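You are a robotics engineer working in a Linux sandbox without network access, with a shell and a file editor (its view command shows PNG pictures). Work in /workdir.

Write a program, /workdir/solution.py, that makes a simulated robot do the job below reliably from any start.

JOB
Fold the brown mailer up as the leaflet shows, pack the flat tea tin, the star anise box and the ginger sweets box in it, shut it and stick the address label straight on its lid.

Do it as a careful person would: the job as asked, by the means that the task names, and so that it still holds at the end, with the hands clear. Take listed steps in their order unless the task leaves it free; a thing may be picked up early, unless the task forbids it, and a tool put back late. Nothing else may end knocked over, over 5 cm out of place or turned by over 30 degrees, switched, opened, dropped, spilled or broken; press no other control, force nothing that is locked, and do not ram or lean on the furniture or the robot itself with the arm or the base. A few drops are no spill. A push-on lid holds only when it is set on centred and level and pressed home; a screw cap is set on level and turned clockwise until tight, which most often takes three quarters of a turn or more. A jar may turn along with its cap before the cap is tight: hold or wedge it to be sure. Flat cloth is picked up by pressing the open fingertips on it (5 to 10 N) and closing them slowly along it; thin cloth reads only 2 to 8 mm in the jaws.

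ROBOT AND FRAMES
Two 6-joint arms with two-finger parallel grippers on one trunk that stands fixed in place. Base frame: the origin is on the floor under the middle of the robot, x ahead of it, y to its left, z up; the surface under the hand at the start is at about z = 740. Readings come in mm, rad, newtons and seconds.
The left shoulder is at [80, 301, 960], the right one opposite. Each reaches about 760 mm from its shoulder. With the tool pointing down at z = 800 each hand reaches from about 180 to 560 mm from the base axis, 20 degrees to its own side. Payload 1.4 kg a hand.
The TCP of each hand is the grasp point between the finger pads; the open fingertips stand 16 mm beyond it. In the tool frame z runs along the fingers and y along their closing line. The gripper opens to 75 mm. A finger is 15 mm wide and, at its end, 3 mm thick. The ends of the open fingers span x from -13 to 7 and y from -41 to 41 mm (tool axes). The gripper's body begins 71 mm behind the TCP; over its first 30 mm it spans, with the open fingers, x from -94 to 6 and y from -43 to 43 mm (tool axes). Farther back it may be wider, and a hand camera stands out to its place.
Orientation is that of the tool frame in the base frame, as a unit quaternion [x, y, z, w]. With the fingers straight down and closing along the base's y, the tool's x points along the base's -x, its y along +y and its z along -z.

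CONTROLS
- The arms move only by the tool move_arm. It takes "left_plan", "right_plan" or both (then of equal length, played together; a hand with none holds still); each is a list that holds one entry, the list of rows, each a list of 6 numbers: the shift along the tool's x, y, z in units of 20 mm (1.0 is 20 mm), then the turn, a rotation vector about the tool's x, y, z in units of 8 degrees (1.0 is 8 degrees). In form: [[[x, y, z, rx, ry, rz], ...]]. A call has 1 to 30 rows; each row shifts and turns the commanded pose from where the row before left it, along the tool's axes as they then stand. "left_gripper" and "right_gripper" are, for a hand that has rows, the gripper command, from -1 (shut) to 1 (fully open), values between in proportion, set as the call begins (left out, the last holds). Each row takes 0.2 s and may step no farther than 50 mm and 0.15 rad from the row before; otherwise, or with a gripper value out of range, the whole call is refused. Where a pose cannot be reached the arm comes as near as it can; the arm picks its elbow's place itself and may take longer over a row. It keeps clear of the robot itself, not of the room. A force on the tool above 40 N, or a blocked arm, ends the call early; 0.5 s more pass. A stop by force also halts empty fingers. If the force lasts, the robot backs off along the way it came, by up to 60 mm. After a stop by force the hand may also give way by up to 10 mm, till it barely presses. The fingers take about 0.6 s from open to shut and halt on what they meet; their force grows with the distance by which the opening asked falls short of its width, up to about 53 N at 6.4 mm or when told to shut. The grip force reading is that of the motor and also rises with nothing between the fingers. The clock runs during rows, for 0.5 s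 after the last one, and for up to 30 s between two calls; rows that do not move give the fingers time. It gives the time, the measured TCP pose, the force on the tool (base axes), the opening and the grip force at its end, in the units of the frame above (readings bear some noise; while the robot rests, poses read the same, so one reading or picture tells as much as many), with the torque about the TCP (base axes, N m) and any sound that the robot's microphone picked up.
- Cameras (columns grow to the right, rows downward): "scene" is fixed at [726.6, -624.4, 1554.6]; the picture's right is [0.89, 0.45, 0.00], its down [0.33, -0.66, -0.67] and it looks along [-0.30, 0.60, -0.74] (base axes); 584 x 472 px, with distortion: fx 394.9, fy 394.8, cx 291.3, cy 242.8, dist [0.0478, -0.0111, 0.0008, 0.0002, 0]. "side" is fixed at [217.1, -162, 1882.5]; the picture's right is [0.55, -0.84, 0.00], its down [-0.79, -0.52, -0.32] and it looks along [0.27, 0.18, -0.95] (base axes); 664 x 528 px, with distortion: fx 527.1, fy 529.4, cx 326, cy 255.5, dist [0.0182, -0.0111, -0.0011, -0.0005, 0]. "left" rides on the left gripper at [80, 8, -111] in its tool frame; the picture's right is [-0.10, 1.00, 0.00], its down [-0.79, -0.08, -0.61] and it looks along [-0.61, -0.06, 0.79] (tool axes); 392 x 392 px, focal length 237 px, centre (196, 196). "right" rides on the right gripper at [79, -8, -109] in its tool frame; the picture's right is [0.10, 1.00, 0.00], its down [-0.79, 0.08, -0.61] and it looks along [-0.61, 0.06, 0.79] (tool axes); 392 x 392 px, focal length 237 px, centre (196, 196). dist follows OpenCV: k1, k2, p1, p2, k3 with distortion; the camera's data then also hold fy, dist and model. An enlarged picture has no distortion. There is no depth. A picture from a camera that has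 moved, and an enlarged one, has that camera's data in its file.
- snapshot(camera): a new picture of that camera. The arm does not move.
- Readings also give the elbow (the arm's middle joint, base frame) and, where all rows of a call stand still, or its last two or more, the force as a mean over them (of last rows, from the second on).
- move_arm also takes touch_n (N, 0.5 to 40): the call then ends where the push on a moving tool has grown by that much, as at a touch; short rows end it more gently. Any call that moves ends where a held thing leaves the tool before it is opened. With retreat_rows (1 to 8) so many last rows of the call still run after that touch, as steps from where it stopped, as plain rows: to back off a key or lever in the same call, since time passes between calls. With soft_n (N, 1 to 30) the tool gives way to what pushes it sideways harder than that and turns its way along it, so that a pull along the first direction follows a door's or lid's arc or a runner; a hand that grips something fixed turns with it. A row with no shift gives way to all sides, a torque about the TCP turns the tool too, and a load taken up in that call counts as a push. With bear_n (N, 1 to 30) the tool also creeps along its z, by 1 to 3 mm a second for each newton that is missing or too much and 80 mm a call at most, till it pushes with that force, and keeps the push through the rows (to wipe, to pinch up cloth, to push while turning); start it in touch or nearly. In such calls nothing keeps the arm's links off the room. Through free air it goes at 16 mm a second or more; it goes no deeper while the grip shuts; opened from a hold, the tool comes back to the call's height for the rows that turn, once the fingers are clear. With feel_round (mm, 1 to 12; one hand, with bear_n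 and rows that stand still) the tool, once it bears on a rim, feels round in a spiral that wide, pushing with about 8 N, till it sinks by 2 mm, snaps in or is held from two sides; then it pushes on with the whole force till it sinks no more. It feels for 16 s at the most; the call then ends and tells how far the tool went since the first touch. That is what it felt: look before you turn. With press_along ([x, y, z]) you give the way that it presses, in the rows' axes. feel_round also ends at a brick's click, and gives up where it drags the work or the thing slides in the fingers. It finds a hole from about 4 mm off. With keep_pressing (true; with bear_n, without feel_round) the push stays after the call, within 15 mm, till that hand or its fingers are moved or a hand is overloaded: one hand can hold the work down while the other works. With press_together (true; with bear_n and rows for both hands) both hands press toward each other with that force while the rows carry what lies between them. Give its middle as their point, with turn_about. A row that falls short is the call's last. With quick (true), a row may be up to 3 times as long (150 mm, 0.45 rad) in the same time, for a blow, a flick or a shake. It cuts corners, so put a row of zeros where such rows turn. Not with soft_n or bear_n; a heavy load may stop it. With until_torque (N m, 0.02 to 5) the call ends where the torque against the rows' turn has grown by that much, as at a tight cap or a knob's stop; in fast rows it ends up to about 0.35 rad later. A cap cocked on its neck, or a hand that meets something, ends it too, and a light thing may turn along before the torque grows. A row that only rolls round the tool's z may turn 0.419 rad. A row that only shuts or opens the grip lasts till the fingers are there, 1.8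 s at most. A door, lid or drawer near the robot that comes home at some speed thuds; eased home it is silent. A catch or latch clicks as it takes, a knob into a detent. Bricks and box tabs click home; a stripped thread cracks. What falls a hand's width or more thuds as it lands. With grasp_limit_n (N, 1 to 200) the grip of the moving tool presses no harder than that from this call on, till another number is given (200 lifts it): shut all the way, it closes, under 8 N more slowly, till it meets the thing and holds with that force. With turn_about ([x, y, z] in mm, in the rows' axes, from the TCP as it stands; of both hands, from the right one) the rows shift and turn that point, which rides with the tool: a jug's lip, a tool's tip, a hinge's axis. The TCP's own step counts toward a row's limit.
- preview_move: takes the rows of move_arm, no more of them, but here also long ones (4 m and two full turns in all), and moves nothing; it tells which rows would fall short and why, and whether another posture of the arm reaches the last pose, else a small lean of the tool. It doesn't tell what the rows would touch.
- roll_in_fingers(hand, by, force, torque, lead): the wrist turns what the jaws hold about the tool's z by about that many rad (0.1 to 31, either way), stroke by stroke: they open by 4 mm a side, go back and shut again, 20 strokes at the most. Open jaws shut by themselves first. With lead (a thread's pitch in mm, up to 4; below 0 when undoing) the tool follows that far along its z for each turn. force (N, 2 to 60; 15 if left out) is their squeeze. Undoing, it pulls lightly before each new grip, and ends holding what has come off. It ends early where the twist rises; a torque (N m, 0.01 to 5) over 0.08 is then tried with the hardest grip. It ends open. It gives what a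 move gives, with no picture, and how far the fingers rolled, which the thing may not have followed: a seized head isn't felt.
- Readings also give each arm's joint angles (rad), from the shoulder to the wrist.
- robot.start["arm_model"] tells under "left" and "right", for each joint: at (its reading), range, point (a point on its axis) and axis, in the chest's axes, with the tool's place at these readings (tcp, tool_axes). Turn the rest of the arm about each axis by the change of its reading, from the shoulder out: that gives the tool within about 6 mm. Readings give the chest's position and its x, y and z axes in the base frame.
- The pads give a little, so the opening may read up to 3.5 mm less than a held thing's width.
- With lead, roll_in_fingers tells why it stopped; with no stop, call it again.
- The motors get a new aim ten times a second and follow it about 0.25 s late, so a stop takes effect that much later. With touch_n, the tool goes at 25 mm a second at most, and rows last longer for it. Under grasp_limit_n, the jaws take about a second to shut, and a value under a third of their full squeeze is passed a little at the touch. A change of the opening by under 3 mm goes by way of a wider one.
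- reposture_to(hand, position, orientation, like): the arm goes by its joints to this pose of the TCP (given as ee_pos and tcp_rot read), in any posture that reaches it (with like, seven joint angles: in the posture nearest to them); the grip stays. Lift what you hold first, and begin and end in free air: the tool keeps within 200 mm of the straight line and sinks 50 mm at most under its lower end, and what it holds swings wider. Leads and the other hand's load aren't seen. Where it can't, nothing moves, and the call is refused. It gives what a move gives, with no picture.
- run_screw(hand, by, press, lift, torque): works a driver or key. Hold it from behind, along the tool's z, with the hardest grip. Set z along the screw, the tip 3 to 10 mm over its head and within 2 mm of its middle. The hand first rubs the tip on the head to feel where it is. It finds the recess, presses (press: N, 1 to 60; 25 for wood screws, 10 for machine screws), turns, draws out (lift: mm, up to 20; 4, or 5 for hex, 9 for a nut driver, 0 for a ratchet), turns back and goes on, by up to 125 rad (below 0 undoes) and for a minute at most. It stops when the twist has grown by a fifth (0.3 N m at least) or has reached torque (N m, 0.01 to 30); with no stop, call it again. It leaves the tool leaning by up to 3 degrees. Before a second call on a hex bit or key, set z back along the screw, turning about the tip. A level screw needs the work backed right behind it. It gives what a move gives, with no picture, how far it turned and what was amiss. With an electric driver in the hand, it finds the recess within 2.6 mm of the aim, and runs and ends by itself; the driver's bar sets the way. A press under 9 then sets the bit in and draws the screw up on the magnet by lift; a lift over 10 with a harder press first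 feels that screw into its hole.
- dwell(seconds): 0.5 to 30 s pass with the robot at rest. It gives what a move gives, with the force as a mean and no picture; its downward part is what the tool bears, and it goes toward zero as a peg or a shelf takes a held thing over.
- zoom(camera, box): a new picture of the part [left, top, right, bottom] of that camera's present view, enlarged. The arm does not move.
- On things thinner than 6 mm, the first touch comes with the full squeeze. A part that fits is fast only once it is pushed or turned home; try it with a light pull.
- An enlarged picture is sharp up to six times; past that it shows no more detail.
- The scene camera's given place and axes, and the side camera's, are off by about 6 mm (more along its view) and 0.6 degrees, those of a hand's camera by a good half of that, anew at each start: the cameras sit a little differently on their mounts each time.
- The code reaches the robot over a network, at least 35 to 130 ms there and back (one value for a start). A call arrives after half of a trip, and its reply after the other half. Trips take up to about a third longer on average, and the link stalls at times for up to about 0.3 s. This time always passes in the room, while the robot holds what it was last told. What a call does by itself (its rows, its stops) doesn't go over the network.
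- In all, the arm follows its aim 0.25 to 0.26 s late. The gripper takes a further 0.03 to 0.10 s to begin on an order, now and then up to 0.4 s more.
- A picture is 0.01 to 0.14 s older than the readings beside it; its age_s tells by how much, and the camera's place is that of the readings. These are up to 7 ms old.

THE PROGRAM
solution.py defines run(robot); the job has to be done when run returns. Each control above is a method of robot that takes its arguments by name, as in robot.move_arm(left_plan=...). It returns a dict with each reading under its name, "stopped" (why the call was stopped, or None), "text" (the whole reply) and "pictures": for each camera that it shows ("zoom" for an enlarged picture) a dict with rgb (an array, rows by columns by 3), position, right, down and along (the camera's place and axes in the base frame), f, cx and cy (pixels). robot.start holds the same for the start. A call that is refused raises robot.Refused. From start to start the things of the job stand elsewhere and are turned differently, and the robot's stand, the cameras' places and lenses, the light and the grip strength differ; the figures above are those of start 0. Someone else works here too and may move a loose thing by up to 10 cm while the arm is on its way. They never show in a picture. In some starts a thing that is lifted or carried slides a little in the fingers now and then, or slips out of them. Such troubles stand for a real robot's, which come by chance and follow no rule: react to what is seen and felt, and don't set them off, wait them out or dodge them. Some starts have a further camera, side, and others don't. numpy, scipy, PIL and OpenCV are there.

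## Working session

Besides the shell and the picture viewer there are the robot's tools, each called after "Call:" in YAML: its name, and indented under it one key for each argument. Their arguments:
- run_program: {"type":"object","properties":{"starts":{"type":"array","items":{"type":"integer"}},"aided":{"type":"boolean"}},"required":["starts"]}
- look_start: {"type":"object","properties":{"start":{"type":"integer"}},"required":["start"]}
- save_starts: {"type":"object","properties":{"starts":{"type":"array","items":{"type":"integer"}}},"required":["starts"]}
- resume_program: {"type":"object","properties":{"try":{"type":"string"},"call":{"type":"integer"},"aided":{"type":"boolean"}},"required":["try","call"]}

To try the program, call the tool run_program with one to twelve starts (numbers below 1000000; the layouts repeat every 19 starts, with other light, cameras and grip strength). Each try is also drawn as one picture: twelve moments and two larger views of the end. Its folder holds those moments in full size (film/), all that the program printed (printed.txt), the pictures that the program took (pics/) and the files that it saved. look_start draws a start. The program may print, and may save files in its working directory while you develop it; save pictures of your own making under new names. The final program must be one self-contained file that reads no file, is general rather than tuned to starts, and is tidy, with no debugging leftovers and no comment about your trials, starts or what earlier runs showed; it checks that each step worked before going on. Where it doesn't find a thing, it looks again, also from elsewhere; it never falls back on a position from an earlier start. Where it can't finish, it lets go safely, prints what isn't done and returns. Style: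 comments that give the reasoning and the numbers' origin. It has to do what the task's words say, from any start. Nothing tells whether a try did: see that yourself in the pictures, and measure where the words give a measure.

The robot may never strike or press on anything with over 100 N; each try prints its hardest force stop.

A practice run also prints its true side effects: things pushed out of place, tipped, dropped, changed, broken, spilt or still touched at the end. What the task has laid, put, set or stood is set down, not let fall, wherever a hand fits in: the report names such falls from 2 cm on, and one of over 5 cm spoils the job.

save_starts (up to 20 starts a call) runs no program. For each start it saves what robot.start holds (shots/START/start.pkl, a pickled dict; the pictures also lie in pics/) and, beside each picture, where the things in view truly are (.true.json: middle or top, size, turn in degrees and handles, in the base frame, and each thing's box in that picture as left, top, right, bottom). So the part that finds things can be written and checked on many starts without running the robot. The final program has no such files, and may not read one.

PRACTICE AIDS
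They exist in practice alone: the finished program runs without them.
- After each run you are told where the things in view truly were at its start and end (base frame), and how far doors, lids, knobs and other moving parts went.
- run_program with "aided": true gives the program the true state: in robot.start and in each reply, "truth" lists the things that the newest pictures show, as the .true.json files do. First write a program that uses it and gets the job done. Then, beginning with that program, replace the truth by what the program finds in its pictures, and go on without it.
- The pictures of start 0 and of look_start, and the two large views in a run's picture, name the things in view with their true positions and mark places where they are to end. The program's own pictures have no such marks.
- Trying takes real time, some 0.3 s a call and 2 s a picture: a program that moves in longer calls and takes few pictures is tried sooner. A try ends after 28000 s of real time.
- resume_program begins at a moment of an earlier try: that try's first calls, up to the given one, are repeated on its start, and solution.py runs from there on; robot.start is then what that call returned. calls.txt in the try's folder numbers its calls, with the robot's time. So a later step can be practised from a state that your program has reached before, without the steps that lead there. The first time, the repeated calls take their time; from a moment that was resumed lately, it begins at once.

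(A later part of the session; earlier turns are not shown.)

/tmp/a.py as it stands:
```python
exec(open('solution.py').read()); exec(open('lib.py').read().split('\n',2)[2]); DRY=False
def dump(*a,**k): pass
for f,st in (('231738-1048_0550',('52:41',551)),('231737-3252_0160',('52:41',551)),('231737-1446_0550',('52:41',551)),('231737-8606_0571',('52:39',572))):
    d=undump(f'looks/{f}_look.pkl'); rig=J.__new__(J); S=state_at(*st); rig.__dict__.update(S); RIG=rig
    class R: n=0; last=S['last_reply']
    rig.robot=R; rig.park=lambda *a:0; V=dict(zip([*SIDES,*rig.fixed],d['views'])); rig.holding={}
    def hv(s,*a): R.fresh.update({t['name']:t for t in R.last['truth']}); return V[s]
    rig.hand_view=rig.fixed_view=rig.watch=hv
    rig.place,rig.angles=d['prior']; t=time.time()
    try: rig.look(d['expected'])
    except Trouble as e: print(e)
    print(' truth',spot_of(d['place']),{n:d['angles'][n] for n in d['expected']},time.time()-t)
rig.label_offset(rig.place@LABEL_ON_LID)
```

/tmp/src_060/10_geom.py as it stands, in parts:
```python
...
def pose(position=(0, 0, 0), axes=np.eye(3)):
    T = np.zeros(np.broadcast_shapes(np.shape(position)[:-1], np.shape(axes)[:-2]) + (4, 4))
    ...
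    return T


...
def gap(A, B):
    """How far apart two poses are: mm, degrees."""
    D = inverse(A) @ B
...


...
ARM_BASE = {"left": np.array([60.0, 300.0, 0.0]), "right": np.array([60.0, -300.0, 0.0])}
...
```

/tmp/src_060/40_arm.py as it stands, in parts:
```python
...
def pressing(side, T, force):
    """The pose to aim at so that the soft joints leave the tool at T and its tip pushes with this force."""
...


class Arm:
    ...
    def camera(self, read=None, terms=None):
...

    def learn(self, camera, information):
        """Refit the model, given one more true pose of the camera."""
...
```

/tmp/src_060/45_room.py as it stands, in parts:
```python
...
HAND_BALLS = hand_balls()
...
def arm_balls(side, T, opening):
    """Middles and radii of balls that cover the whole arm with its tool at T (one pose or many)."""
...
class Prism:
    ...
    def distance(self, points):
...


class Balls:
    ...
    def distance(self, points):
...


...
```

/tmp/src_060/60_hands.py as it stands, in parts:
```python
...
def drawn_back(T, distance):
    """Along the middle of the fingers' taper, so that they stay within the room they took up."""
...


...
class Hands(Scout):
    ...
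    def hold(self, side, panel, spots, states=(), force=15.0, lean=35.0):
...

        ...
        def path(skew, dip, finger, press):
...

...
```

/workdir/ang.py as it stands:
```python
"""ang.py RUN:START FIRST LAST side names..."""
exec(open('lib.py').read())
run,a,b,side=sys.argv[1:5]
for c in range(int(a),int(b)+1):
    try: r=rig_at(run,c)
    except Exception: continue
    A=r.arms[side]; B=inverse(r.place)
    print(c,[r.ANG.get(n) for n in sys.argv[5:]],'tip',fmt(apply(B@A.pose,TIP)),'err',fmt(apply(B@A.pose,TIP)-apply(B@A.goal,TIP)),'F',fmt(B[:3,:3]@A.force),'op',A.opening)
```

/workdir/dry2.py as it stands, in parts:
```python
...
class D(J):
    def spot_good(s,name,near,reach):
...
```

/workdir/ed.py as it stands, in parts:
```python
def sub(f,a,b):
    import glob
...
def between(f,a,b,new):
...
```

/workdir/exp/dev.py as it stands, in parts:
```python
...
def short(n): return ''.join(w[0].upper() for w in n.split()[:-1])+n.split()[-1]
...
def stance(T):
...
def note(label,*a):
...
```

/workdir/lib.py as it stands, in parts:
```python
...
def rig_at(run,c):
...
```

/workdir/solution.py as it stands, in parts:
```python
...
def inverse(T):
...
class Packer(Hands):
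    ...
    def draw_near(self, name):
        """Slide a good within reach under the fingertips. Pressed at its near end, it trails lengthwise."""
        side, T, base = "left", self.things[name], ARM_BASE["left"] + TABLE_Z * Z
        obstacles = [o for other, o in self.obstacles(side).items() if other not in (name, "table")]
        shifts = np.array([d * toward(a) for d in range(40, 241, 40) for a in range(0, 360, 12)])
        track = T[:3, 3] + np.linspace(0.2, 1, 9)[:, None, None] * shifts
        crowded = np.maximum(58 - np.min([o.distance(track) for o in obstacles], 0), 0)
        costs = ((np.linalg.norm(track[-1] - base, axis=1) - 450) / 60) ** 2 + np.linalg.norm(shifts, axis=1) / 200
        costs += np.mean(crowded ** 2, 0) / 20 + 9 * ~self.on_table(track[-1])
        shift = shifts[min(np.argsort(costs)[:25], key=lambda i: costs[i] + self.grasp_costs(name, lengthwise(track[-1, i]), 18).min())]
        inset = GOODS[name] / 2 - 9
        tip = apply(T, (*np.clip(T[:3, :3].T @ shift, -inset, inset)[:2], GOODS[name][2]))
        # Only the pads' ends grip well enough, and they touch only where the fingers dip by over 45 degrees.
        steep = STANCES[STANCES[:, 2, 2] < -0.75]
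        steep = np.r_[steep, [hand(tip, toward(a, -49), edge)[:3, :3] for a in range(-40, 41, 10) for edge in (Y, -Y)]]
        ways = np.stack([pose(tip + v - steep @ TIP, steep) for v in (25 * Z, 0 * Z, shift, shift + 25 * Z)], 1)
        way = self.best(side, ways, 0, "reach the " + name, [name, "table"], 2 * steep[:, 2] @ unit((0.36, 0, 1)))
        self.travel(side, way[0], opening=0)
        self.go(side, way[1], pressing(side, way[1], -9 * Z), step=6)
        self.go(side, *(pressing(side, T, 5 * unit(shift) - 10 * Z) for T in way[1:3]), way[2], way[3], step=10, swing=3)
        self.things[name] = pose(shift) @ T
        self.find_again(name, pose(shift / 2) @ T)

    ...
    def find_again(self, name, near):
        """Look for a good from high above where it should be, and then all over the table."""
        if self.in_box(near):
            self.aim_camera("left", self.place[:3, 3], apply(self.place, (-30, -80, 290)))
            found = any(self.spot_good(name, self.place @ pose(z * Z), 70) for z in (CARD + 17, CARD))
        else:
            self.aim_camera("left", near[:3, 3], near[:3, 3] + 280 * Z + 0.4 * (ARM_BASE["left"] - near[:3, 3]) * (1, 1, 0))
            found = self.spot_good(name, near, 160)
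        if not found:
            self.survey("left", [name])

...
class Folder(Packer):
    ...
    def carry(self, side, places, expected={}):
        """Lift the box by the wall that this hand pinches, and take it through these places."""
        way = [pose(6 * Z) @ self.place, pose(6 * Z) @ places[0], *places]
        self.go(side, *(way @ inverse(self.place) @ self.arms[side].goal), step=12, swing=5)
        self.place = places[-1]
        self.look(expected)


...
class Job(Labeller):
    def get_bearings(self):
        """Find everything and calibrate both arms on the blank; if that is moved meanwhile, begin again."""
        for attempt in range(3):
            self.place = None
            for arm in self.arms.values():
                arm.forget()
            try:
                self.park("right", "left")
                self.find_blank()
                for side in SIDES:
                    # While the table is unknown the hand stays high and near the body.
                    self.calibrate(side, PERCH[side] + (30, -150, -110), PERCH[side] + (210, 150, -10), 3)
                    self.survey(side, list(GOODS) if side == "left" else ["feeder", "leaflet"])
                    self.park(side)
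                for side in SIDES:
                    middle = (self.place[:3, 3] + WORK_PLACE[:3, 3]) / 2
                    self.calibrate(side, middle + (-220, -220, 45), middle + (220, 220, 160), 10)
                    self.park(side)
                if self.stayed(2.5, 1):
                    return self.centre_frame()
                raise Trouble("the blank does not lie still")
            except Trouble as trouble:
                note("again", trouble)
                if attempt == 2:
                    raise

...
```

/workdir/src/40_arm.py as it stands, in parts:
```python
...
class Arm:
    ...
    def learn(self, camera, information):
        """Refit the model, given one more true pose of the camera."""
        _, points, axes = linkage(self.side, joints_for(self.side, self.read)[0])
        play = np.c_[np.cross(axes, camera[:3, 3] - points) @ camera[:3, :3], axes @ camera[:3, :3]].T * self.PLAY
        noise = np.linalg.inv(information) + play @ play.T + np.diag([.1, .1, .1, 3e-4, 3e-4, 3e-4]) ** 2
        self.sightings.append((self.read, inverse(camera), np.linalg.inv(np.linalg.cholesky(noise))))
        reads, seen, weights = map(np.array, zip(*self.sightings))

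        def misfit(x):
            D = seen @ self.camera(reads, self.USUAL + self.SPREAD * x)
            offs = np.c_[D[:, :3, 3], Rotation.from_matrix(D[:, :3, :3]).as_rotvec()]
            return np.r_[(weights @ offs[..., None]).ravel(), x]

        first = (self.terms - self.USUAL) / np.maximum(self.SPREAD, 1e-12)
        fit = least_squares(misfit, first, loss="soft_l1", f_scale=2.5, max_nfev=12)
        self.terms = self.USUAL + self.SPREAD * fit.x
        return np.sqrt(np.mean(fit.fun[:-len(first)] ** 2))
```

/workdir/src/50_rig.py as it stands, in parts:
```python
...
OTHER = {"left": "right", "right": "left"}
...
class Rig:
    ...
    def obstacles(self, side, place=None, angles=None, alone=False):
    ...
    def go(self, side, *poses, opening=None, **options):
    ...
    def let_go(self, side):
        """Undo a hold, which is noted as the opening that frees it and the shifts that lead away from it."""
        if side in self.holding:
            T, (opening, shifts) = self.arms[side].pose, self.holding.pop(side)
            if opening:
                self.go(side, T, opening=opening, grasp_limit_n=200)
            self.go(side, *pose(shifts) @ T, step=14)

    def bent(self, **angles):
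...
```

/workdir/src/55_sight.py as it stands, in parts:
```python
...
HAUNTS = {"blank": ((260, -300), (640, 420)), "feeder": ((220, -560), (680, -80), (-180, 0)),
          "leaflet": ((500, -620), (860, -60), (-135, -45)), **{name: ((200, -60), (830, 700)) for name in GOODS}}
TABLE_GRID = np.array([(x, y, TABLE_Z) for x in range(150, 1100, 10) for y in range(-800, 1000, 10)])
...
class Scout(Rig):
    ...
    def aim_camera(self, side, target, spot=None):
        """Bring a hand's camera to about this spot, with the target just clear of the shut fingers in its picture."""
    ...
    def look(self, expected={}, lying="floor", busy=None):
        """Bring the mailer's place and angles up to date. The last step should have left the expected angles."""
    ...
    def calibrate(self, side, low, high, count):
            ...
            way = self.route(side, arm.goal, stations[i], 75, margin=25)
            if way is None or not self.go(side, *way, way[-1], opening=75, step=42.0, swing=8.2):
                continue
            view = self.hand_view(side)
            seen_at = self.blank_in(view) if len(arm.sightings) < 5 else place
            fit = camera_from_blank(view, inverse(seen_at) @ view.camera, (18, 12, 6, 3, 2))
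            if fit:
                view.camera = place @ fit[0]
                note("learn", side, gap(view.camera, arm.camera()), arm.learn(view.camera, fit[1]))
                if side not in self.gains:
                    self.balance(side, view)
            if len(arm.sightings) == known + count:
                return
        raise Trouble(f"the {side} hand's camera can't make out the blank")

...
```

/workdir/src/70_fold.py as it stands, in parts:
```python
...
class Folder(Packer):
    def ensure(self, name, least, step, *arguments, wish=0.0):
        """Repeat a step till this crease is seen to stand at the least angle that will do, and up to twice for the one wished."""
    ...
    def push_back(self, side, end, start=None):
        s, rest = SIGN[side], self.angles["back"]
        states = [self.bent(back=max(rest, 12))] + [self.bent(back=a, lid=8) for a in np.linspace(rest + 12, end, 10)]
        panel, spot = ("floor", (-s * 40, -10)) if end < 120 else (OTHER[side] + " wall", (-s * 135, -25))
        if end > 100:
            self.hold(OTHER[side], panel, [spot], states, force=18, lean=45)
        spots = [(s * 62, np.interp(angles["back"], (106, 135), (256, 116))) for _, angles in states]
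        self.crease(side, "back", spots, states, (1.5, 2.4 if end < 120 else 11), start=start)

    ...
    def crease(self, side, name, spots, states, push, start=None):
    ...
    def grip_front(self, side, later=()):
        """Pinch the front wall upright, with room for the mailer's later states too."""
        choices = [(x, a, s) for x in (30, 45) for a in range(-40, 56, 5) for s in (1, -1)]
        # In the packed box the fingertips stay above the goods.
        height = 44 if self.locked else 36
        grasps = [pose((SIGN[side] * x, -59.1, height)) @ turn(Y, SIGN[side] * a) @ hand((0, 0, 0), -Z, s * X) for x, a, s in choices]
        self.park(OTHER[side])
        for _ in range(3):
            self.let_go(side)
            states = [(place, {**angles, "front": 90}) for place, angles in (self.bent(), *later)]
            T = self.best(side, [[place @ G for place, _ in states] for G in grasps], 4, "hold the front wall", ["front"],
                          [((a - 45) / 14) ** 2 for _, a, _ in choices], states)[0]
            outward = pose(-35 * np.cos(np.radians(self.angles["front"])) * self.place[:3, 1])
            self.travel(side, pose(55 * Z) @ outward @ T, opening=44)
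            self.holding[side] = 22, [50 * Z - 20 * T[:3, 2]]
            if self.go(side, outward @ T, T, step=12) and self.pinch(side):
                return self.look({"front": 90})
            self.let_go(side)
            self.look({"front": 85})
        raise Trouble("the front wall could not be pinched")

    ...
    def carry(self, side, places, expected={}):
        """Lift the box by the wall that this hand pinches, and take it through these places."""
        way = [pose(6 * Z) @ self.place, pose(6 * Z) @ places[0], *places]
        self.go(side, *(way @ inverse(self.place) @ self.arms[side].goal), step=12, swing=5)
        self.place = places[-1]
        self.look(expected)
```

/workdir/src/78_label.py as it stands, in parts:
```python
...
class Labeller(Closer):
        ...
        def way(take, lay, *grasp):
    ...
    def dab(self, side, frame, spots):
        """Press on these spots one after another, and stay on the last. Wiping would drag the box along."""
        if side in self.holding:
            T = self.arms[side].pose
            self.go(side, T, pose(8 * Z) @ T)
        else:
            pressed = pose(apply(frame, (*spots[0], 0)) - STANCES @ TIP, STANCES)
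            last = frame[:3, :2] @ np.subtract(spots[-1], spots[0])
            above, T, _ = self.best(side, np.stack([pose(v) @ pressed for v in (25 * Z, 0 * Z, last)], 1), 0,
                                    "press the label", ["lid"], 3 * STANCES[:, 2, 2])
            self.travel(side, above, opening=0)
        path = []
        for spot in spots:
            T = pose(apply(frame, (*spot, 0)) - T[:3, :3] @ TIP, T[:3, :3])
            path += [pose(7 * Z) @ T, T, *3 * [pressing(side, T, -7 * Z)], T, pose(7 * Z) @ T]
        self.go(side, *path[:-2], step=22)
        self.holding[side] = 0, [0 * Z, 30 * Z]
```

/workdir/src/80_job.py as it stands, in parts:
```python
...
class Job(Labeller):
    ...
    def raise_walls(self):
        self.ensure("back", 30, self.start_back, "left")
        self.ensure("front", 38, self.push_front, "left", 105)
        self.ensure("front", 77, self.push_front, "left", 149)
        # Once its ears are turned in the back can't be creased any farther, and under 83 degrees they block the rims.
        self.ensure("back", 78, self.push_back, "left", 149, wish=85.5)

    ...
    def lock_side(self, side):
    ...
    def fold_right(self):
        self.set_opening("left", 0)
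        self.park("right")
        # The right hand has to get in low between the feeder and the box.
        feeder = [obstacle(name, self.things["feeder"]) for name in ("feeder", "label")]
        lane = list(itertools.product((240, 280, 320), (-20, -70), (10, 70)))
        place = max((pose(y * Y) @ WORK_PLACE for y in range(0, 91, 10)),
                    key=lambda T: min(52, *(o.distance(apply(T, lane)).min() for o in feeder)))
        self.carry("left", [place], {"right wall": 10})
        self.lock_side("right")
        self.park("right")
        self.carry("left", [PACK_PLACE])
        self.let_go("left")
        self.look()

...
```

```bash
cd /workdir; python3 ang.py 64:128 528 532 right front; python3 ang.py 64:128 528 531 left front; tail -12 runs/064_start125/log.txt | cut -c1-200; python3 hist.py 64:125 ginger; cat > /tmp/c128.py <<'E'
exec(open('/workdir/lib.py').read())
for run,c in (('64:128',528),('64:117',565),('64:112',561)):
    r=rig_at(run,c); a=r.arms['right']; o=r.obstacles('right'); T=a.pose
    print(run,stance(T),stance(r.arms['left'].pose))
    for name,v in (('usual',50*Z-20*T[:3,2]),('along',-65*T[:3,2]),('mix',20*Z-50*T[:3,2])):
        out=[]
        for t in (0,.25,.5,.75,1):
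            m,rad=arm_balls('right',pose(t*v)@T,22); d=o['arm'].distance(m)-rad; i=d.argmin(); out.append('%.0f@%d'%(d.min(),i))
        print(name,out, {k:round(float(min((p.distance(arm_balls('right',pose(t*v)@T,22)[0])-rad).min() for t in (.25,.5,.75,1)))) for k,p in o.items() if k in('front','right wall','right rim','flap','right wing')})
print(len(HAND_BALLS))
E
OMP_NUM_THREADS=1 python3 /tmp/c128.py
```

```text
528 [89.7] tip 45,-63,44 err 0,0,0 F -1,1,-0 op 2.6
529 [89.7] tip 45,-63,45 err 0,0,0 F -0,0,-1 op 21.5
530 [89.7] tip 48,-64,61 err 0,0,0 F -1,0,-1 op 21.5
531 [83.5] tip 142,-150,241 err 2,-6,-2 F -1,3,-1 op 2.0
532 [83.5] tip 142,-150,239 err 2,-6,-3 F 2,-1,-3 op 2.0
528 [89.7] tip -1,42,150 err 1,5,3 F -1,-3,3 op 45.5
529 [89.7] tip -1,42,150 err 1,5,3 F -1,-4,3 op 45.5
530 [89.7] tip -1,42,150 err 1,5,3 F -1,-2,1 op 45.5
531 [83.5] tip -1,39,149 err 2,1,2 F -1,-2,-1 op 45.5
    found star a err 0,-2,0 sh 89,58,68,42
    found ginger err 2,-2,-1 sh 92,65,35,53
    found flat t err 1,-2,0 sh 88,44,11,72
    found feeder err 0,1,0 sh 96,67,83,78
    found leafle at 734,-323,-88 sh 14,16,19,28
#86 look stayed: 454,94,-118 sh 80
centred 3,-1 offset -2,2
#87 == get_bearings t=187: box 459,90,742 y-118
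    found ginger err 13,-23,-88 sh 41
    l reach the ginger sweets box cost max 10000.0 at 0, mean 5000.0
TROUBLE lay_out the left hand has no room to reach the ginger sweets box ['clear_table', 'transfer', 'take', 'draw_near', 'best', 'checked']
#93 == end t=206: box 459,90,742 y-118
#1 760,323,748,-29,0,0 L 326,293,956 R 292,-64,998 
#88 822,278,748,-30,0,0 L 724,312,791 R 309,-78,997 (prev seen #87)
#89 840,264,748,-30,0,0 L 714,311,754 R 309,-78,997 (prev seen #88)
64:128 103/55/180 -100/58/154
usual ['15@83', '16@83', '20@83', '28@83', '38@83'] {'front': -1, 'flap': 19, 'right wall': 25, 'right rim': 20, 'right wing': 33}
along ['15@83', '21@83', '29@83', '40@83', '40@84'] {'front': -1, 'flap': 20, 'right wall': 18, 'right rim': 13, 'right wing': 33}
mix ['15@83', '19@83', '26@83', '36@83', '40@84'] {'front': -1, 'flap': 20, 'right wall': 21, 'right rim': 16, 'right wing': 33}
64:117 107/50/-180 -98/57/151
usual ['32@83', '32@83', '35@83', '40@84', '40@84'] {'front': 6, 'flap': 19, 'right wall': 23, 'right rim': 17, 'right wing': 29}
along ['32@83', '39@83', '40@84', '40@83', '40@83'] {'front': 6, 'flap': 21, 'right wall': 15, 'right rim': 9, 'right wing': 29}
mix ['32@83', '37@83', '40@84', '40@83', '40@83'] {'front': 6, 'flap': 20, 'right wall': 18, 'right rim': 13, 'right wing': 29}
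64:112 106/55/180 -101/56/149
usual ['23@83', '23@83', '27@83', '33@83', '40@84'] {'front': -4, 'flap': 19, 'right wall': 25, 'right rim': 20, 'right wing': 35}
along ['23@83', '28@83', '36@83', '40@84', '40@83'] {'front': -4, 'flap': 21, 'right wall': 18, 'right rim': 13, 'right wing': 35}
mix ['23@83', '26@83', '33@83', '40@84', '40@84'] {'front': -4, 'flap': 21, 'right wall': 21, 'right rim': 16, 'right wing': 35}
83
```

```bash
cd /workdir; cat ed.py; cp -r src /tmp/src_064; cat > /tmp/e1.py <<'E'
from ed import *
sub('50','''            self.go(side, *pose(shifts) @ T, step=14)
''','''            if not self.go(side, *pose(shifts) @ T, step=14):
                # The other arm may be in the way. The fingers must get clear all the same, or they would shut on the card.
                self.go(side, drawn_back(self.arms[side].pose, 50), step=14)
''')
sub('70','''self.holding[side] = 22, [50 * Z - 20 * T[:3, 2]]''','''self.holding[side] = 22, [30 * Z - 40 * T[:3, 2]]''')
sub('70','''            self.hold(OTHER[side], panel, [spot], states, force=18, lean=45)
        spots = [(s * 62, np.interp(angles["back"], (106, 135), (256, 116))) for _, angles in states]
        self.crease(side, "back", spots, states, (1.5, 2.4 if end < 120 else 11), start=start)''','''            self.hold(OTHER[side], panel, [spot], states, force=18 if end < 120 else 22, lean=45)
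        spots = [(s * 62, np.interp(angles["back"], (106, 135), (256, 116))) for _, angles in states]
        # On a slippery table the box dodges the push, so a second full push is harder by what the first fell short.
        shortfall = np.clip(85 - rest, 0, 8) * (self.farthest.get("back", 0) > 120)
        self.crease(side, "back", spots, states, (1.5, 2.4 if end < 120 else 11 + 0.7 * shortfall), start=start)''')
sub('70','''        self.place = places[-1]
        self.look(expected)''','''        self.place = places[-1]
        self.look(expected)
        if self.arms[side].opening < 0.8:
            self.grip_front(side, [(place, self.angles) for place in places])''')
sub('80','''        self.ensure("back", 78, self.push_back, "left", 149, wish=85.5)''','''        self.push_back("left", 149)
        self.ensure("back", 78, self.push_back, "left", 149, wish=85)''')
sub('80','''        self.lock_side("right")
''','''        self.lock_side("right")
        self.locked["front"] = 89.0
''')
sub('65','''for edge in (Y, -Y)]]''','''for edge in (Y, -Y, Z)]]''')
sub('55','''(830, 700)''','''(870, 700)''')
sub('65','''            self.aim_camera("left", near[:3, 3], near[:3, 3] + 280 * Z + 0.4 * (ARM_BASE["left"] - near[:3, 3]) * (1, 1, 0))
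            found = self.spot_good(name, near, 160)
''','''            for _ in range(3):
                self.aim_camera("left", near[:3, 3], near[:3, 3] + 280 * Z + 0.4 * (ARM_BASE["left"] - near[:3, 3]) * (1, 1, 0))
                found = self.spot_good(name, near, 160)
                # What is found at the edge of the search may be only a part of it.
                if not found or gap(near, self.things[name])[0] < 110:
                    break
                near = self.things[name]
''')
sub('78','''            self.go(side, T, pose(8 * Z) @ T)''','''            self.go(side, T, pose(14 * Z) @ T)''')
sub('78','''            path += [pose(7 * Z) @ T, T, *3 * [pressing(side, T, -7 * Z)], T, pose(7 * Z) @ T]
        self.go(side, *path[:-2], step=22)''','''            # The arm cuts corners, so it waits for a row above each spot.
            aloft = 2 * [pose(14 * Z) @ T]
            path += [*aloft, T, *3 * [pressing(side, T, -7 * Z)], T, *aloft]
        self.go(side, *path[:-3], step=22)''')
sub('55','''                note("learn", side, gap(view.camera, arm.camera()), arm.learn(view.camera, fit[1]))
''','''                note("learn", side, gap(view.camera, arm.camera()))
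                arm.learn(view.camera, fit[1])
''')
sub('40','''        return np.sqrt(np.mean(fit.fun[:-len(first)] ** 2))
''','')
E
PYTHONPATH=. python3 /tmp/e1.py; grep -n 'locked' src/*.py | cut -c1-150; cat dry2.py
```

```text
def sub(f,a,b):
    import glob
    f=glob.glob('/workdir/src/%s*'%f)[0] if f[0].isdigit() else f
    s=open(f).read(); assert s.count(a)==1,(a,s.count(a)); open(f,'w').write(s.replace(a,b))
def between(f,a,b,new):
    import glob
    f=glob.glob('/workdir/src/%s*'%f)[0] if f[0].isdigit() else f
    s=open(f).read(); i=s.index(a); j=s.index(b,i) if b else len(s); open(f,'w').write(s[:i]+new+s[j:])
src/50_rig.py:30:        self.holding, self.farthest, self.locked, self.carrying = {}, {}, {}, None
src/55_sight.py:87:                self.place, self.angles = laid(spot, angles, lying), {**angles, **self.locked}
src/65_goods.py:39:        for wall in ("front", "left wall", "right wall", "back") if self.locked else ():
src/65_goods.py:105:        return bool(self.locked) and all(abs(spot_of(inverse(self.place) @ T)[:2]) < (80, 50))
src/70_fold.py:105:        height = 44 if self.locked else 36
src/70_fold.py:216:        locked = self.heard.count("click") >= 2
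src/70_fold.py:217:        self.go(side, astride(9, 20), opening=24 if locked else 60, grasp_limit_n=200)
src/70_fold.py:218:        self.holding[side] = 22 * locked, [65 * Z]
src/70_fold.py:219:        if locked:
src/70_fold.py:220:            self.locked.update({f"{side} {name}": a for name, a in LOCKED_SIDE.items()})
src/70_fold.py:221:            self.angles.update(self.locked)
src/80_job.py:46:        if not self.locked:
src/80_job.py:60:            if side + " liner" in self.locked:
src/80_job.py:77:        self.locked["front"] = 89.0
"""dry2.py layouts... : whole pipeline on ideal kinematics"""
import sys,json
from tr import truth as tt
exec(open('solution.py').read()); DRY=True
if os.environ.get('WP'): WORK_PLACE=level_pose(*eval(os.environ['WP']))
exec(open('lib.py').read().split('\n',2)[2])
src=open('dry.py').read(); exec(src[src.index('class Mock'):src.index('t0=time')])
LEAF={0:(700,-219,-84),1:(593,-330,-110),2:(714,-268,-85),3:(579,-457,-72),4:(649,-294,-83),5:(602,-430,-89),6:(670,-439,-101),7:(720,-267,-96),8:(709,-424,-96),9:(769,-390,-91),10:(700,-300,-90),11:(662,-321,-88),12:(652,-221,-87),13:(599,-290,-109),14:(694,-366,-104),15:(662,-330,-90),16:(673,-579,-78),17:(633,-380,-98),18:(706,-161,-91)}
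class D(J):
    def spot_good(s,name,near,reach):
        if reach==54: s.things[name]=near
        return True
    def holds(s,name): return True
    def on_table(s,p): return (p[...,0]>270)&(p[...,1]<680)
    def spot_feeder(s): near=s.things['feeder']@LABEL_ON_FEEDER; s.aim_camera('right',near[:3,3],near[:3,3]+215*Z+95*unit((ARM_BASE['right']-near[:3,3])*(1,1,0))); return True
    def label_offset(s,e): s.aim_camera('left',e[:3,3],e[:3,3]+(-10,60,230)); print('    cam',fmt(s.arms['left'].camera()[:3,3]-e[:3,3])); return np.eye(4)
    def draw_near(s,name): a=s.things[name]; J.draw_near(s,name); print('    drew',name[:4],fmt(a[:2,3]),'->',fmt(s.things[name][:2,3]))
    def transfer(s,name,*a): J.transfer(s,name,*a); print('    moved',name[:4],fmt(s.things[name][:2,3])) if a[1]==50 else 0
    def carry(s,side,places,*a): print('    carry',fmt(spot_of(places[-1]))) if len(places)==1 and a else 0; J.carry(s,side,places,*a)
    def drag(s,g): print('    drag',fmt(g[:2,3]),int(heading(g[:3,0]))); J.drag(s,g)
_mv=Rig.move; NEAR={}
def mv(s,paths,*a,**k):
    if 'right' in paths and s.label_waits:
        P=[s.arms['right'].goal]+list(paths['right']); P=np.array([blend(a_,b_,t) for a_,b_ in zip(P,P[1:]) for t in(.25,.5,.75,1)])
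        m_,r_=arm_balls('right',P,s.arms['right'].opening); F=s.things['feeder']
        for n_,o in(('label',block(F,(-30,-45,74),(30,45,76))),('feeder',obstacle('feeder',F)),('leaflet',obstacle('leaflet',s.things['leaflet']))):
            c=(o.distance(m_)-r_).min(); NEAR[n_]=min(NEAR.get(n_,(999,)),(round(c),'/'.join(f.name for f in traceback.extract_stack()[-5:-2])))
    return _mv(s,paths,*a,**k)
Rig.move=mv
for i in map(int,sys.argv[3:]):
    st0=pickle.load(open(f'shots/{i}/start.pkl','rb')); T=tt(i)
    m=Mock.__new__(Mock); m.t=0; m.n=0; m.truth=[]; m.start=st0; m.op={h:75 for h in SIDES}
    RIG=rig=D(m); CAL=[('52:39',85),('52:41',168),('52:45',163),('52:47',170),('52:50',155),('52:56',221),('52:49',133)]; cal=state_at(*CAL[i%7])['arms']; [setattr(rig.arms[h],'terms',cal[h].terms) for h in SIDES]; m.T={h:rig.arms[h].aim for h in SIDES}; m.last=st0; m.hook=lambda:0
    lp=lambda n:level_pose(*T[n]['centre'][:2],740,T[n]['yaw'])
    rig.place=lp('brown mailer') if sys.argv[1]=='lay_out' else WORK_PLACE; rig.angles=dict.fromkeys(list(PANELS)[1:],0.)
    rig.things={**{n:lp(n) if sys.argv[1]=='lay_out' else level_pose(330+110*k,480,740,110) for k,n in enumerate(GOODS)},'feeder':lp('address label'),'leaflet':level_pose(*LEAF[i][:2],740,LEAF[i][2])}
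    if sys.argv[1]=='stick_label': rig.angles=dict.fromkeys(rig.angles,90.)
    if sys.argv[1] in('shut','pack_goods'): rig.locked={'left wall':90.}; rig.angles={n:0. if n.split()[-1] in('lid','flap','wing') else 90. for n in rig.angles}
    if sys.argv[1]=='fold_right': rig.angles.update({'front':90.,'back':85.,'right wall':10.,'right front ear':80.,'right back ear':80.}); rig.locked={'left '+k:v for k,v in LOCKED_SIDE.items()}; rig.angles.update(rig.locked)
    QUIET.update(['under','path','lag','pry']); 
    if os.environ.get('V'): QUIET.remove('path')
    print('== layout',i,fmt(rig.place[:2,3]),T['brown mailer']['yaw']); t0=time.time()
    try:
        rig.park('right','left')
        if sys.argv[1]=='fold_right': U=pose(apply(rig.place,(-90,-6,20)))@pose(axes=rig.place[:3,:3])@turn(X,25)@hand((0,0,0),-Z,Y); U=max((U,U@turn(Z,180,TIP)),key=lambda u:rig.arms['left'].joints(u)[1]); rig.go('left',U,opening=24); rig.holding['left']=22,[65*Z]
        for s in STEPS[STEPS.index(sys.argv[1]):STEPS.index(sys.argv[2])+1]: getattr(rig,s)()
    except Trouble as e: print('    TROUBLE',e,[f.name for f in traceback.extract_tb(e.__traceback__)][1:])
    print('    %d calls %.0f s cpu %.0f'%(m.n,m.t,time.time()-t0),*[f'{k} {v[0]} {v[1]};' for k,v in NEAR.items() if v[0]<15]); NEAR.clear()
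```

```bash
cd /workdir; cat > /tmp/e2.py <<'E'
from ed import *
between('70','''        way = [pose(6 * Z) @ self.place, pose(6 * Z) @ places[0], *places]''',None,'''        for _ in range(3):
            way = [pose(6 * Z) @ self.place, pose(6 * Z) @ places[0], *places]
            arrived = self.go(side, *(way @ inverse(self.place) @ self.arms[side].goal), step=12, swing=5)
            self.place = places[-1]
            self.look(expected)
            if self.arms[side].opening < 0.8:
                self.grip_front(side, [(place, self.angles) for place in places])
            elif arrived:
                return
''')
sub('80','''            except Trouble as trouble:
                note("again", trouble)
''','''            except Trouble:
                note("again", traceback.format_exc()[-80:])
''')
E
PYTHONPATH=. python3 /tmp/e2.py; cat src/00_head.py; cat > final.sh <<'E'
#!/bin/sh
cd /workdir; cat src/[0-8]*.py | grep -vE '^\s*note\(' > solution.py && python3 -m py_compile solution.py && grep -c 'note' solution.py
E
chmod +x final.sh; ./final.sh; python3 -m pyflakes solution.py; ./mk.sh exp/a.py; (OMP_NUM_THREADS=1 timeout 500 python3 dry2.py raise_walls stick_label 2 2>&1 | tail -30) & OMP_NUM_THREADS=1 timeout 500 python3 dry2.py lay_out lay_out 11 8 | tail -30; wait
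```

```text
import itertools

import cv2
import numpy as np
from scipy import ndimage
from scipy.optimize import least_squares
from scipy.spatial import cKDTree
from scipy.spatial.transform import Rotation

X, Y, Z = np.eye(3)
1
== layout 11 459,90 -118.0
    drew ging 760,323 -> 640,323
    moved ging 320,560
    drag 426,90 -81
    28 calls 67 s cpu 3
== layout 8 456,-78 -116.0
    moved flat 340,440
    moved star 540,380
    moved ging 460,460
    drag 409,51 -102
    drag 426,90 -80
    53 calls 106 s cpu 4
== layout 2 412,105 -91.0
    l fold the flap cost max 2.8 at 0, mean 1.7
    l hold the front wall cost max 1.6 at 0, mean 1.6
    l hold the front wall cost max 1.6 at 0, mean 1.6
    l hold the front wall cost max 1.6 at 0, mean 1.6
    l hold the front wall cost max 1.6 at 0, mean 1.6
    r hold the front wall cost max 2.4 at 3, mean 2.1
    r hold the front wall cost max 2.4 at 3, mean 2.1
    r hold the front wall cost max 2.4 at 3, mean 2.1
    r hold the front wall cost max 2.4 at 3, mean 2.1
    carry 412,155,-81
    r fold the right liner cost max 2.7 at 0, mean 0.5
    l set the flat tea tin down cost max 2.6 at 0, mean 2.6
    l set the star anise box down cost max 3.3 at 0, mean 3.3
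    r hold the front wall cost max 2.2 at 1, mean 1.4
    chock 78/32/105 0.3
    cam -46,100,177
    cam -8,55,176
    344 calls 907 s cpu 50 feeder 7 lock_side/roll_liner/roll;
python3.13: No module named pyflakes
```

Call:
run_program:
  starts: [116,128,117,130,131,132,133,134,135,136,137,144]
  aided: true

```text
start 116: the program ran to its end; ended at 1437 s after 589 calls; force stops 0; side effects: none; picture: runs/065_start116/film.png
truly, at the start (base frame, mm): brown mailer middle [387.0, 134.0, 741.0], turned -91.0 degrees; flat tea tin middle [519.0, 370.0, 748.0], turned -29.0 degrees; brown mailer inside top [391.0, 134.0, 743.0], turned -91.0 degrees; star anise box middle [628.0, 419.0, 748.0], turned 61.0 degrees; ginger sweets box middle [553.0, 556.0, 748.0], turned 32.0 degrees; address label middle [559.0, -215.0, 815.0], turned -67.0 degrees; brown mailer right front ear middle [293.0, 19.0, 741.0], turned to -0.0 degrees (shut 90.0, open 0.0); brown mailer right wall top middle [385.0, -32.0, 741.0], turned to 0.0 degrees (shut 90.0, open 0.0); brown mailer right outer wall middle [385.0, 6.0, 741.0], turned to -0.0 degrees (shut 90.0, open 0.0); brown mailer right inner wall middle [384.0, -70.0, 741.0], turned to 0.0 degrees (shut 90.0, open 0.0); brown mailer left inner wall middle [390.0, 337.0, 741.0], turned to 0.0 degrees (shut 90.0, open 0.0); brown mailer front wall middle [294.0, 135.0, 741.0], turned to -0.0 degrees (shut 90.0, open 0.0); brown mailer left wall top middle [389.0, 299.0, 741.0], turned to 0.0 degrees (shut 90.0, open 0.0); brown mailer left front ear middle [297.0, 251.0, 741.0], turned to -0.0 degrees (shut 90.0, open 0.0); brown mailer left outer wall middle [389.0, 262.0, 741.0], turned to -0.0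 degrees (shut 90.0, open 0.0); brown mailer right back ear middle [477.0, 16.0, 741.0], turned to 0.0 degrees (shut 90.0, open 0.0)
truly, at the end (base frame, mm): brown mailer middle [397.0, 99.0, 741.0], turned -74.0 degrees; flat tea tin middle [406.0, 68.0, 751.0], turned -74.0 degrees; brown mailer inside top [401.0, 100.0, 743.0], turned -74.0 degrees; star anise box middle [387.0, 129.0, 751.0], turned 106.0 degrees; ginger sweets box middle [396.0, 102.0, 768.0], turned 106.0 degrees; address label middle [402.0, 78.0, 812.0], turned -73.0 degrees; brown mailer left wall top middle [372.0, 185.0, 811.0], turned to 82.0 degrees (shut 90.0, open 0.0); brown mailer left front ear middle [340.0, 176.0, 775.0], turned to 89.5 degrees (shut 90.0, open 0.0); brown mailer left lid wing middle [375.0, 177.0, 785.0], turned to 91.3 degrees (shut 90.0, open 0.0); brown mailer left outer wall middle [371.0, 188.0, 776.0], turned to 89.7 degrees (shut 90.0, open 0.0); brown mailer right wall top middle [423.0, 12.0, 811.0], turned to 81.1 degrees (shut 90.0, open 0.0); brown mailer left inner wall middle [373.0, 182.0, 777.0], turned to 97.3 degrees (shut 90.0, open 0.0); brown mailer right front ear middle [391.0, 3.0, 775.0], turned to 89.5 degrees (shut 90.0, open 0.0); brown mailer left back ear middle [403.0, 194.0, 774.0], turned to 89.5 degrees (shut 90.0, open 0.0); brown mailer right lid wing middle [421.0, 20.0, 785.0], turned to 89.1 degrees (shut 90.0, open 0.0); brown mailer lid middle [398.0, 99.0, 810.0], turned to 89.1 degrees (shut 90.0, open 0.0)
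truly, parts that move: brown mailer right front ear turns from 90 (shut) to 0 (open) degrees: -0 at the start, -13.3 to 149.3 on the way, 89.5 at the end; brown mailer right wall top turns from 90 (shut) to 0 (open) degrees: 0 at the start, 0 to 97.8 on the way, 81.1 at the end; brown mailer right outer wall turns from 90 (shut) to 0 (open) degrees: -0 at the start, -0.1 to 90.4 on the way, 89.7 at the end; brown mailer right inner wall turns from 90 (shut) to 0 (open) degrees: 0 at the start, 0 to 105.2 on the way, 98.3 at the end; brown mailer left inner wall turns from 90 (shut) to 0 (open) degrees: 0 at the start, -0.1 to 110.6 on the way, 97.3 at the end; brown mailer front wall turns from 90 (shut) to 0 (open) degrees: -0 at the start, -0 to 142.7 on the way, 88.8 at the end; brown mailer left wall top turns from 90 (shut) to 0 (open) degrees: 0 at the start, 0 to 98.3 on the way, 82 at the end; brown mailer left front ear turns from 90 (shut) to 0 (open) degrees: -0 at the start, -13.3 to 146.6 on the way, 89.5 at the end
tag 240245-1863
    label at [ 1.  -2.2  0.5] [88.8]
#588 == stick_label t=1436: box 397,99,741 y-74
#589 == end t=1437: box 397,99,741 y-74 back=91 flap=91 front=89 LBear=90 LFear=90 Lliner=97 Lrim=82 Lwall=90 Lwing=91 lid=89 RBear=90 RFear=90 Rliner=98 Rrim=81 Rwall=90 Rwing=89
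 real 2467 cpu 234

start 128: the program ran to its end; ended at 1483 s after 606 calls; force stops 0; side effects: none; picture: runs/065_start128/film.png
truly, at the start (base frame, mm): brown mailer middle [430.0, -9.0, 741.0], turned -54.0 degrees; flat tea tin middle [415.0, 314.0, 748.0], turned 75.0 degrees; brown mailer inside top [434.0, -6.0, 743.0], turned -54.0 degrees; star anise box middle [641.0, 397.0, 748.0], turned 110.0 degrees; ginger sweets box middle [612.0, 283.0, 748.0], turned -71.0 degrees; address label middle [379.0, -316.0, 815.0], turned -55.0 degrees; brown mailer front wall middle [355.0, -63.0, 741.0], turned to 0.0 degrees (shut 90.0, open 0.0); brown mailer left front ear middle [288.0, 32.0, 741.0], turned to -0.0 degrees (shut 90.0, open 0.0); brown mailer left outer wall middle [355.0, 95.0, 741.0], turned to -0.0 degrees (shut 90.0, open 0.0); brown mailer right front ear middle [424.0, -157.0, 741.0], turned to -0.0 degrees (shut 90.0, open 0.0); brown mailer left wall top middle [333.0, 126.0, 741.0], turned to -0.0 degrees (shut 90.0, open 0.0); brown mailer left inner wall middle [311.0, 156.0, 741.0], turned to -0.0 degrees (shut 90.0, open 0.0); label feeder middle [410.0, -294.0, 777.0], turned -55.0 degrees; brown mailer right outer wall middle [505.0, -112.0, 741.0], turned to -0.0 degrees (shut 90.0, open 0.0); brown mailer back wall middle [506.0, 46.0, 741.0], turned to -0.0 degrees (shut 90.0, open 0.0); brown mailer left back ear middle [437.0, 140.0, 741.0], turned to 0.0 degrees (shut 90.0, open 0.0)
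truly, at the end (base frame, mm): brown mailer middle [395.0, 111.0, 741.0], turned -72.0 degrees; flat tea tin middle [405.0, 81.0, 751.0], turned 110.0 degrees; brown mailer inside top [399.0, 112.0, 743.0], turned -72.0 degrees; star anise box middle [384.0, 141.0, 751.0], turned 108.0 degrees; ginger sweets box middle [392.0, 116.0, 768.0], turned -72.0 degrees; address label middle [397.0, 91.0, 810.0], turned -72.0 degrees; brown mailer left wall top middle [368.0, 197.0, 811.0], turned to 83.2 degrees (shut 90.0, open 0.0); brown mailer left front ear middle [336.0, 186.0, 775.0], turned to 89.5 degrees (shut 90.0, open 0.0); brown mailer left lid wing middle [371.0, 189.0, 783.0], turned to 89.2 degrees (shut 90.0, open 0.0); brown mailer left outer wall middle [367.0, 200.0, 776.0], turned to 89.6 degrees (shut 90.0, open 0.0); brown mailer left inner wall middle [369.0, 193.0, 777.0], turned to 96.2 degrees (shut 90.0, open 0.0); brown mailer right wall top middle [423.0, 25.0, 811.0], turned to 83.0 degrees (shut 90.0, open 0.0); brown mailer left back ear middle [398.0, 206.0, 774.0], turned to 89.5 degrees (shut 90.0, open 0.0); brown mailer right front ear middle [391.0, 15.0, 775.0], turned to 89.5 degrees (shut 90.0, open 0.0); brown mailer lid middle [396.0, 111.0, 808.0], turned to 91.1 degrees (shut 90.0, open 0.0); brown mailer right lid wing middle [421.0, 34.0, 783.0], turned to 92.2 degrees (shut 90.0, open 0.0)
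truly, parts that move: brown mailer front wall turns from 90 (shut) to 0 (open) degrees: 0 at the start, 0 to 142 on the way, 89 at the end; brown mailer left front ear turns from 90 (shut) to 0 (open) degrees: -0 at the start, -11.7 to 143 on the way, 89.5 at the end; brown mailer left outer wall turns from 90 (shut) to 0 (open) degrees: -0 at the start, -0.1 to 90.4 on the way, 89.6 at the end; brown mailer right front ear turns from 90 (shut) to 0 (open) degrees: -0 at the start, -11.7 to 146.4 on the way, 89.5 at the end; brown mailer left wall top turns from 90 (shut) to 0 (open) degrees: -0 at the start, -0.2 to 98.3 on the way, 83.2 at the end; brown mailer left inner wall turns from 90 (shut) to 0 (open) degrees: -0 at the start, -0 to 99.1 on the way, 96.2 at the end; brown mailer right outer wall turns from 90 (shut) to 0 (open) degrees: -0 at the start, -0.5 to 90.4 on the way, 89.6 at the end; brown mailer back wall turns from 90 (shut) to 0 (open) degrees: -0 at the start, -0.4 to 147.3 on the way, 91.1 at the end
tag 240245-6518
    label at [-1.2 -3.7  0.1] [99.6]
#605 == stick_label t=1482: box 395,111,741 y-72 flap=88
#606 == end t=1483: box 395,111,741 y-72 back=91 flap=88 front=89 LBear=90 LFear=90 Lliner=96 Lrim=83 Lwall=90 Lwing=89 lid=91 RBear=90 RFear=90 Rliner=96 Rrim=83 Rwall=90 Rwing=92
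 real 2510 cpu 234

start 117: the program ran to its end; ended at 1381 s after 595 calls; force stops 0; side effects: none; picture: runs/065_start117/film.png
truly, at the start (base frame, mm): brown mailer middle [358.0, -37.0, 741.0], turned -121.0 degrees; flat tea tin middle [669.0, 366.0, 748.0], turned -148.0 degrees; brown mailer inside top [361.0, -39.0, 743.0], turned -121.0 degrees; star anise box middle [335.0, 222.0, 748.0], turned -156.0 degrees; ginger sweets box middle [485.0, 285.0, 748.0], turned -82.0 degrees; address label middle [328.0, -391.0, 815.0], turned -99.0 degrees; brown mailer right front ear middle [219.0, -90.0, 741.0], turned to -0.0 degrees (shut 90.0, open 0.0); brown mailer front wall middle [278.0, 10.0, 741.0], turned to 0.0 degrees (shut 90.0, open 0.0); brown mailer right outer wall middle [293.0, -147.0, 741.0], turned to -0.0 degrees (shut 90.0, open 0.0); brown mailer right wall top middle [273.0, -180.0, 741.0], turned to 0.0 degrees (shut 90.0, open 0.0); brown mailer right inner wall middle [255.0, -212.0, 741.0], turned to 0.0 degrees (shut 90.0, open 0.0); brown mailer right back ear middle [378.0, -184.0, 741.0], turned to 0.0 degrees (shut 90.0, open 0.0); brown mailer back wall middle [439.0, -85.0, 741.0], turned to -0.0 degrees (shut 90.0, open 0.0); brown mailer left front ear middle [338.0, 110.0, 741.0], turned to -0.0 degrees (shut 90.0, open 0.0); brown mailer left outer wall middle [423.0, 73.0, 741.0], turned to -0.0 degrees (shut 90.0, open 0.0); brown mailer left wall top middle [442.0, 105.0, 741.0], turned to 0.0 degrees (shut 90.0, open 0.0)
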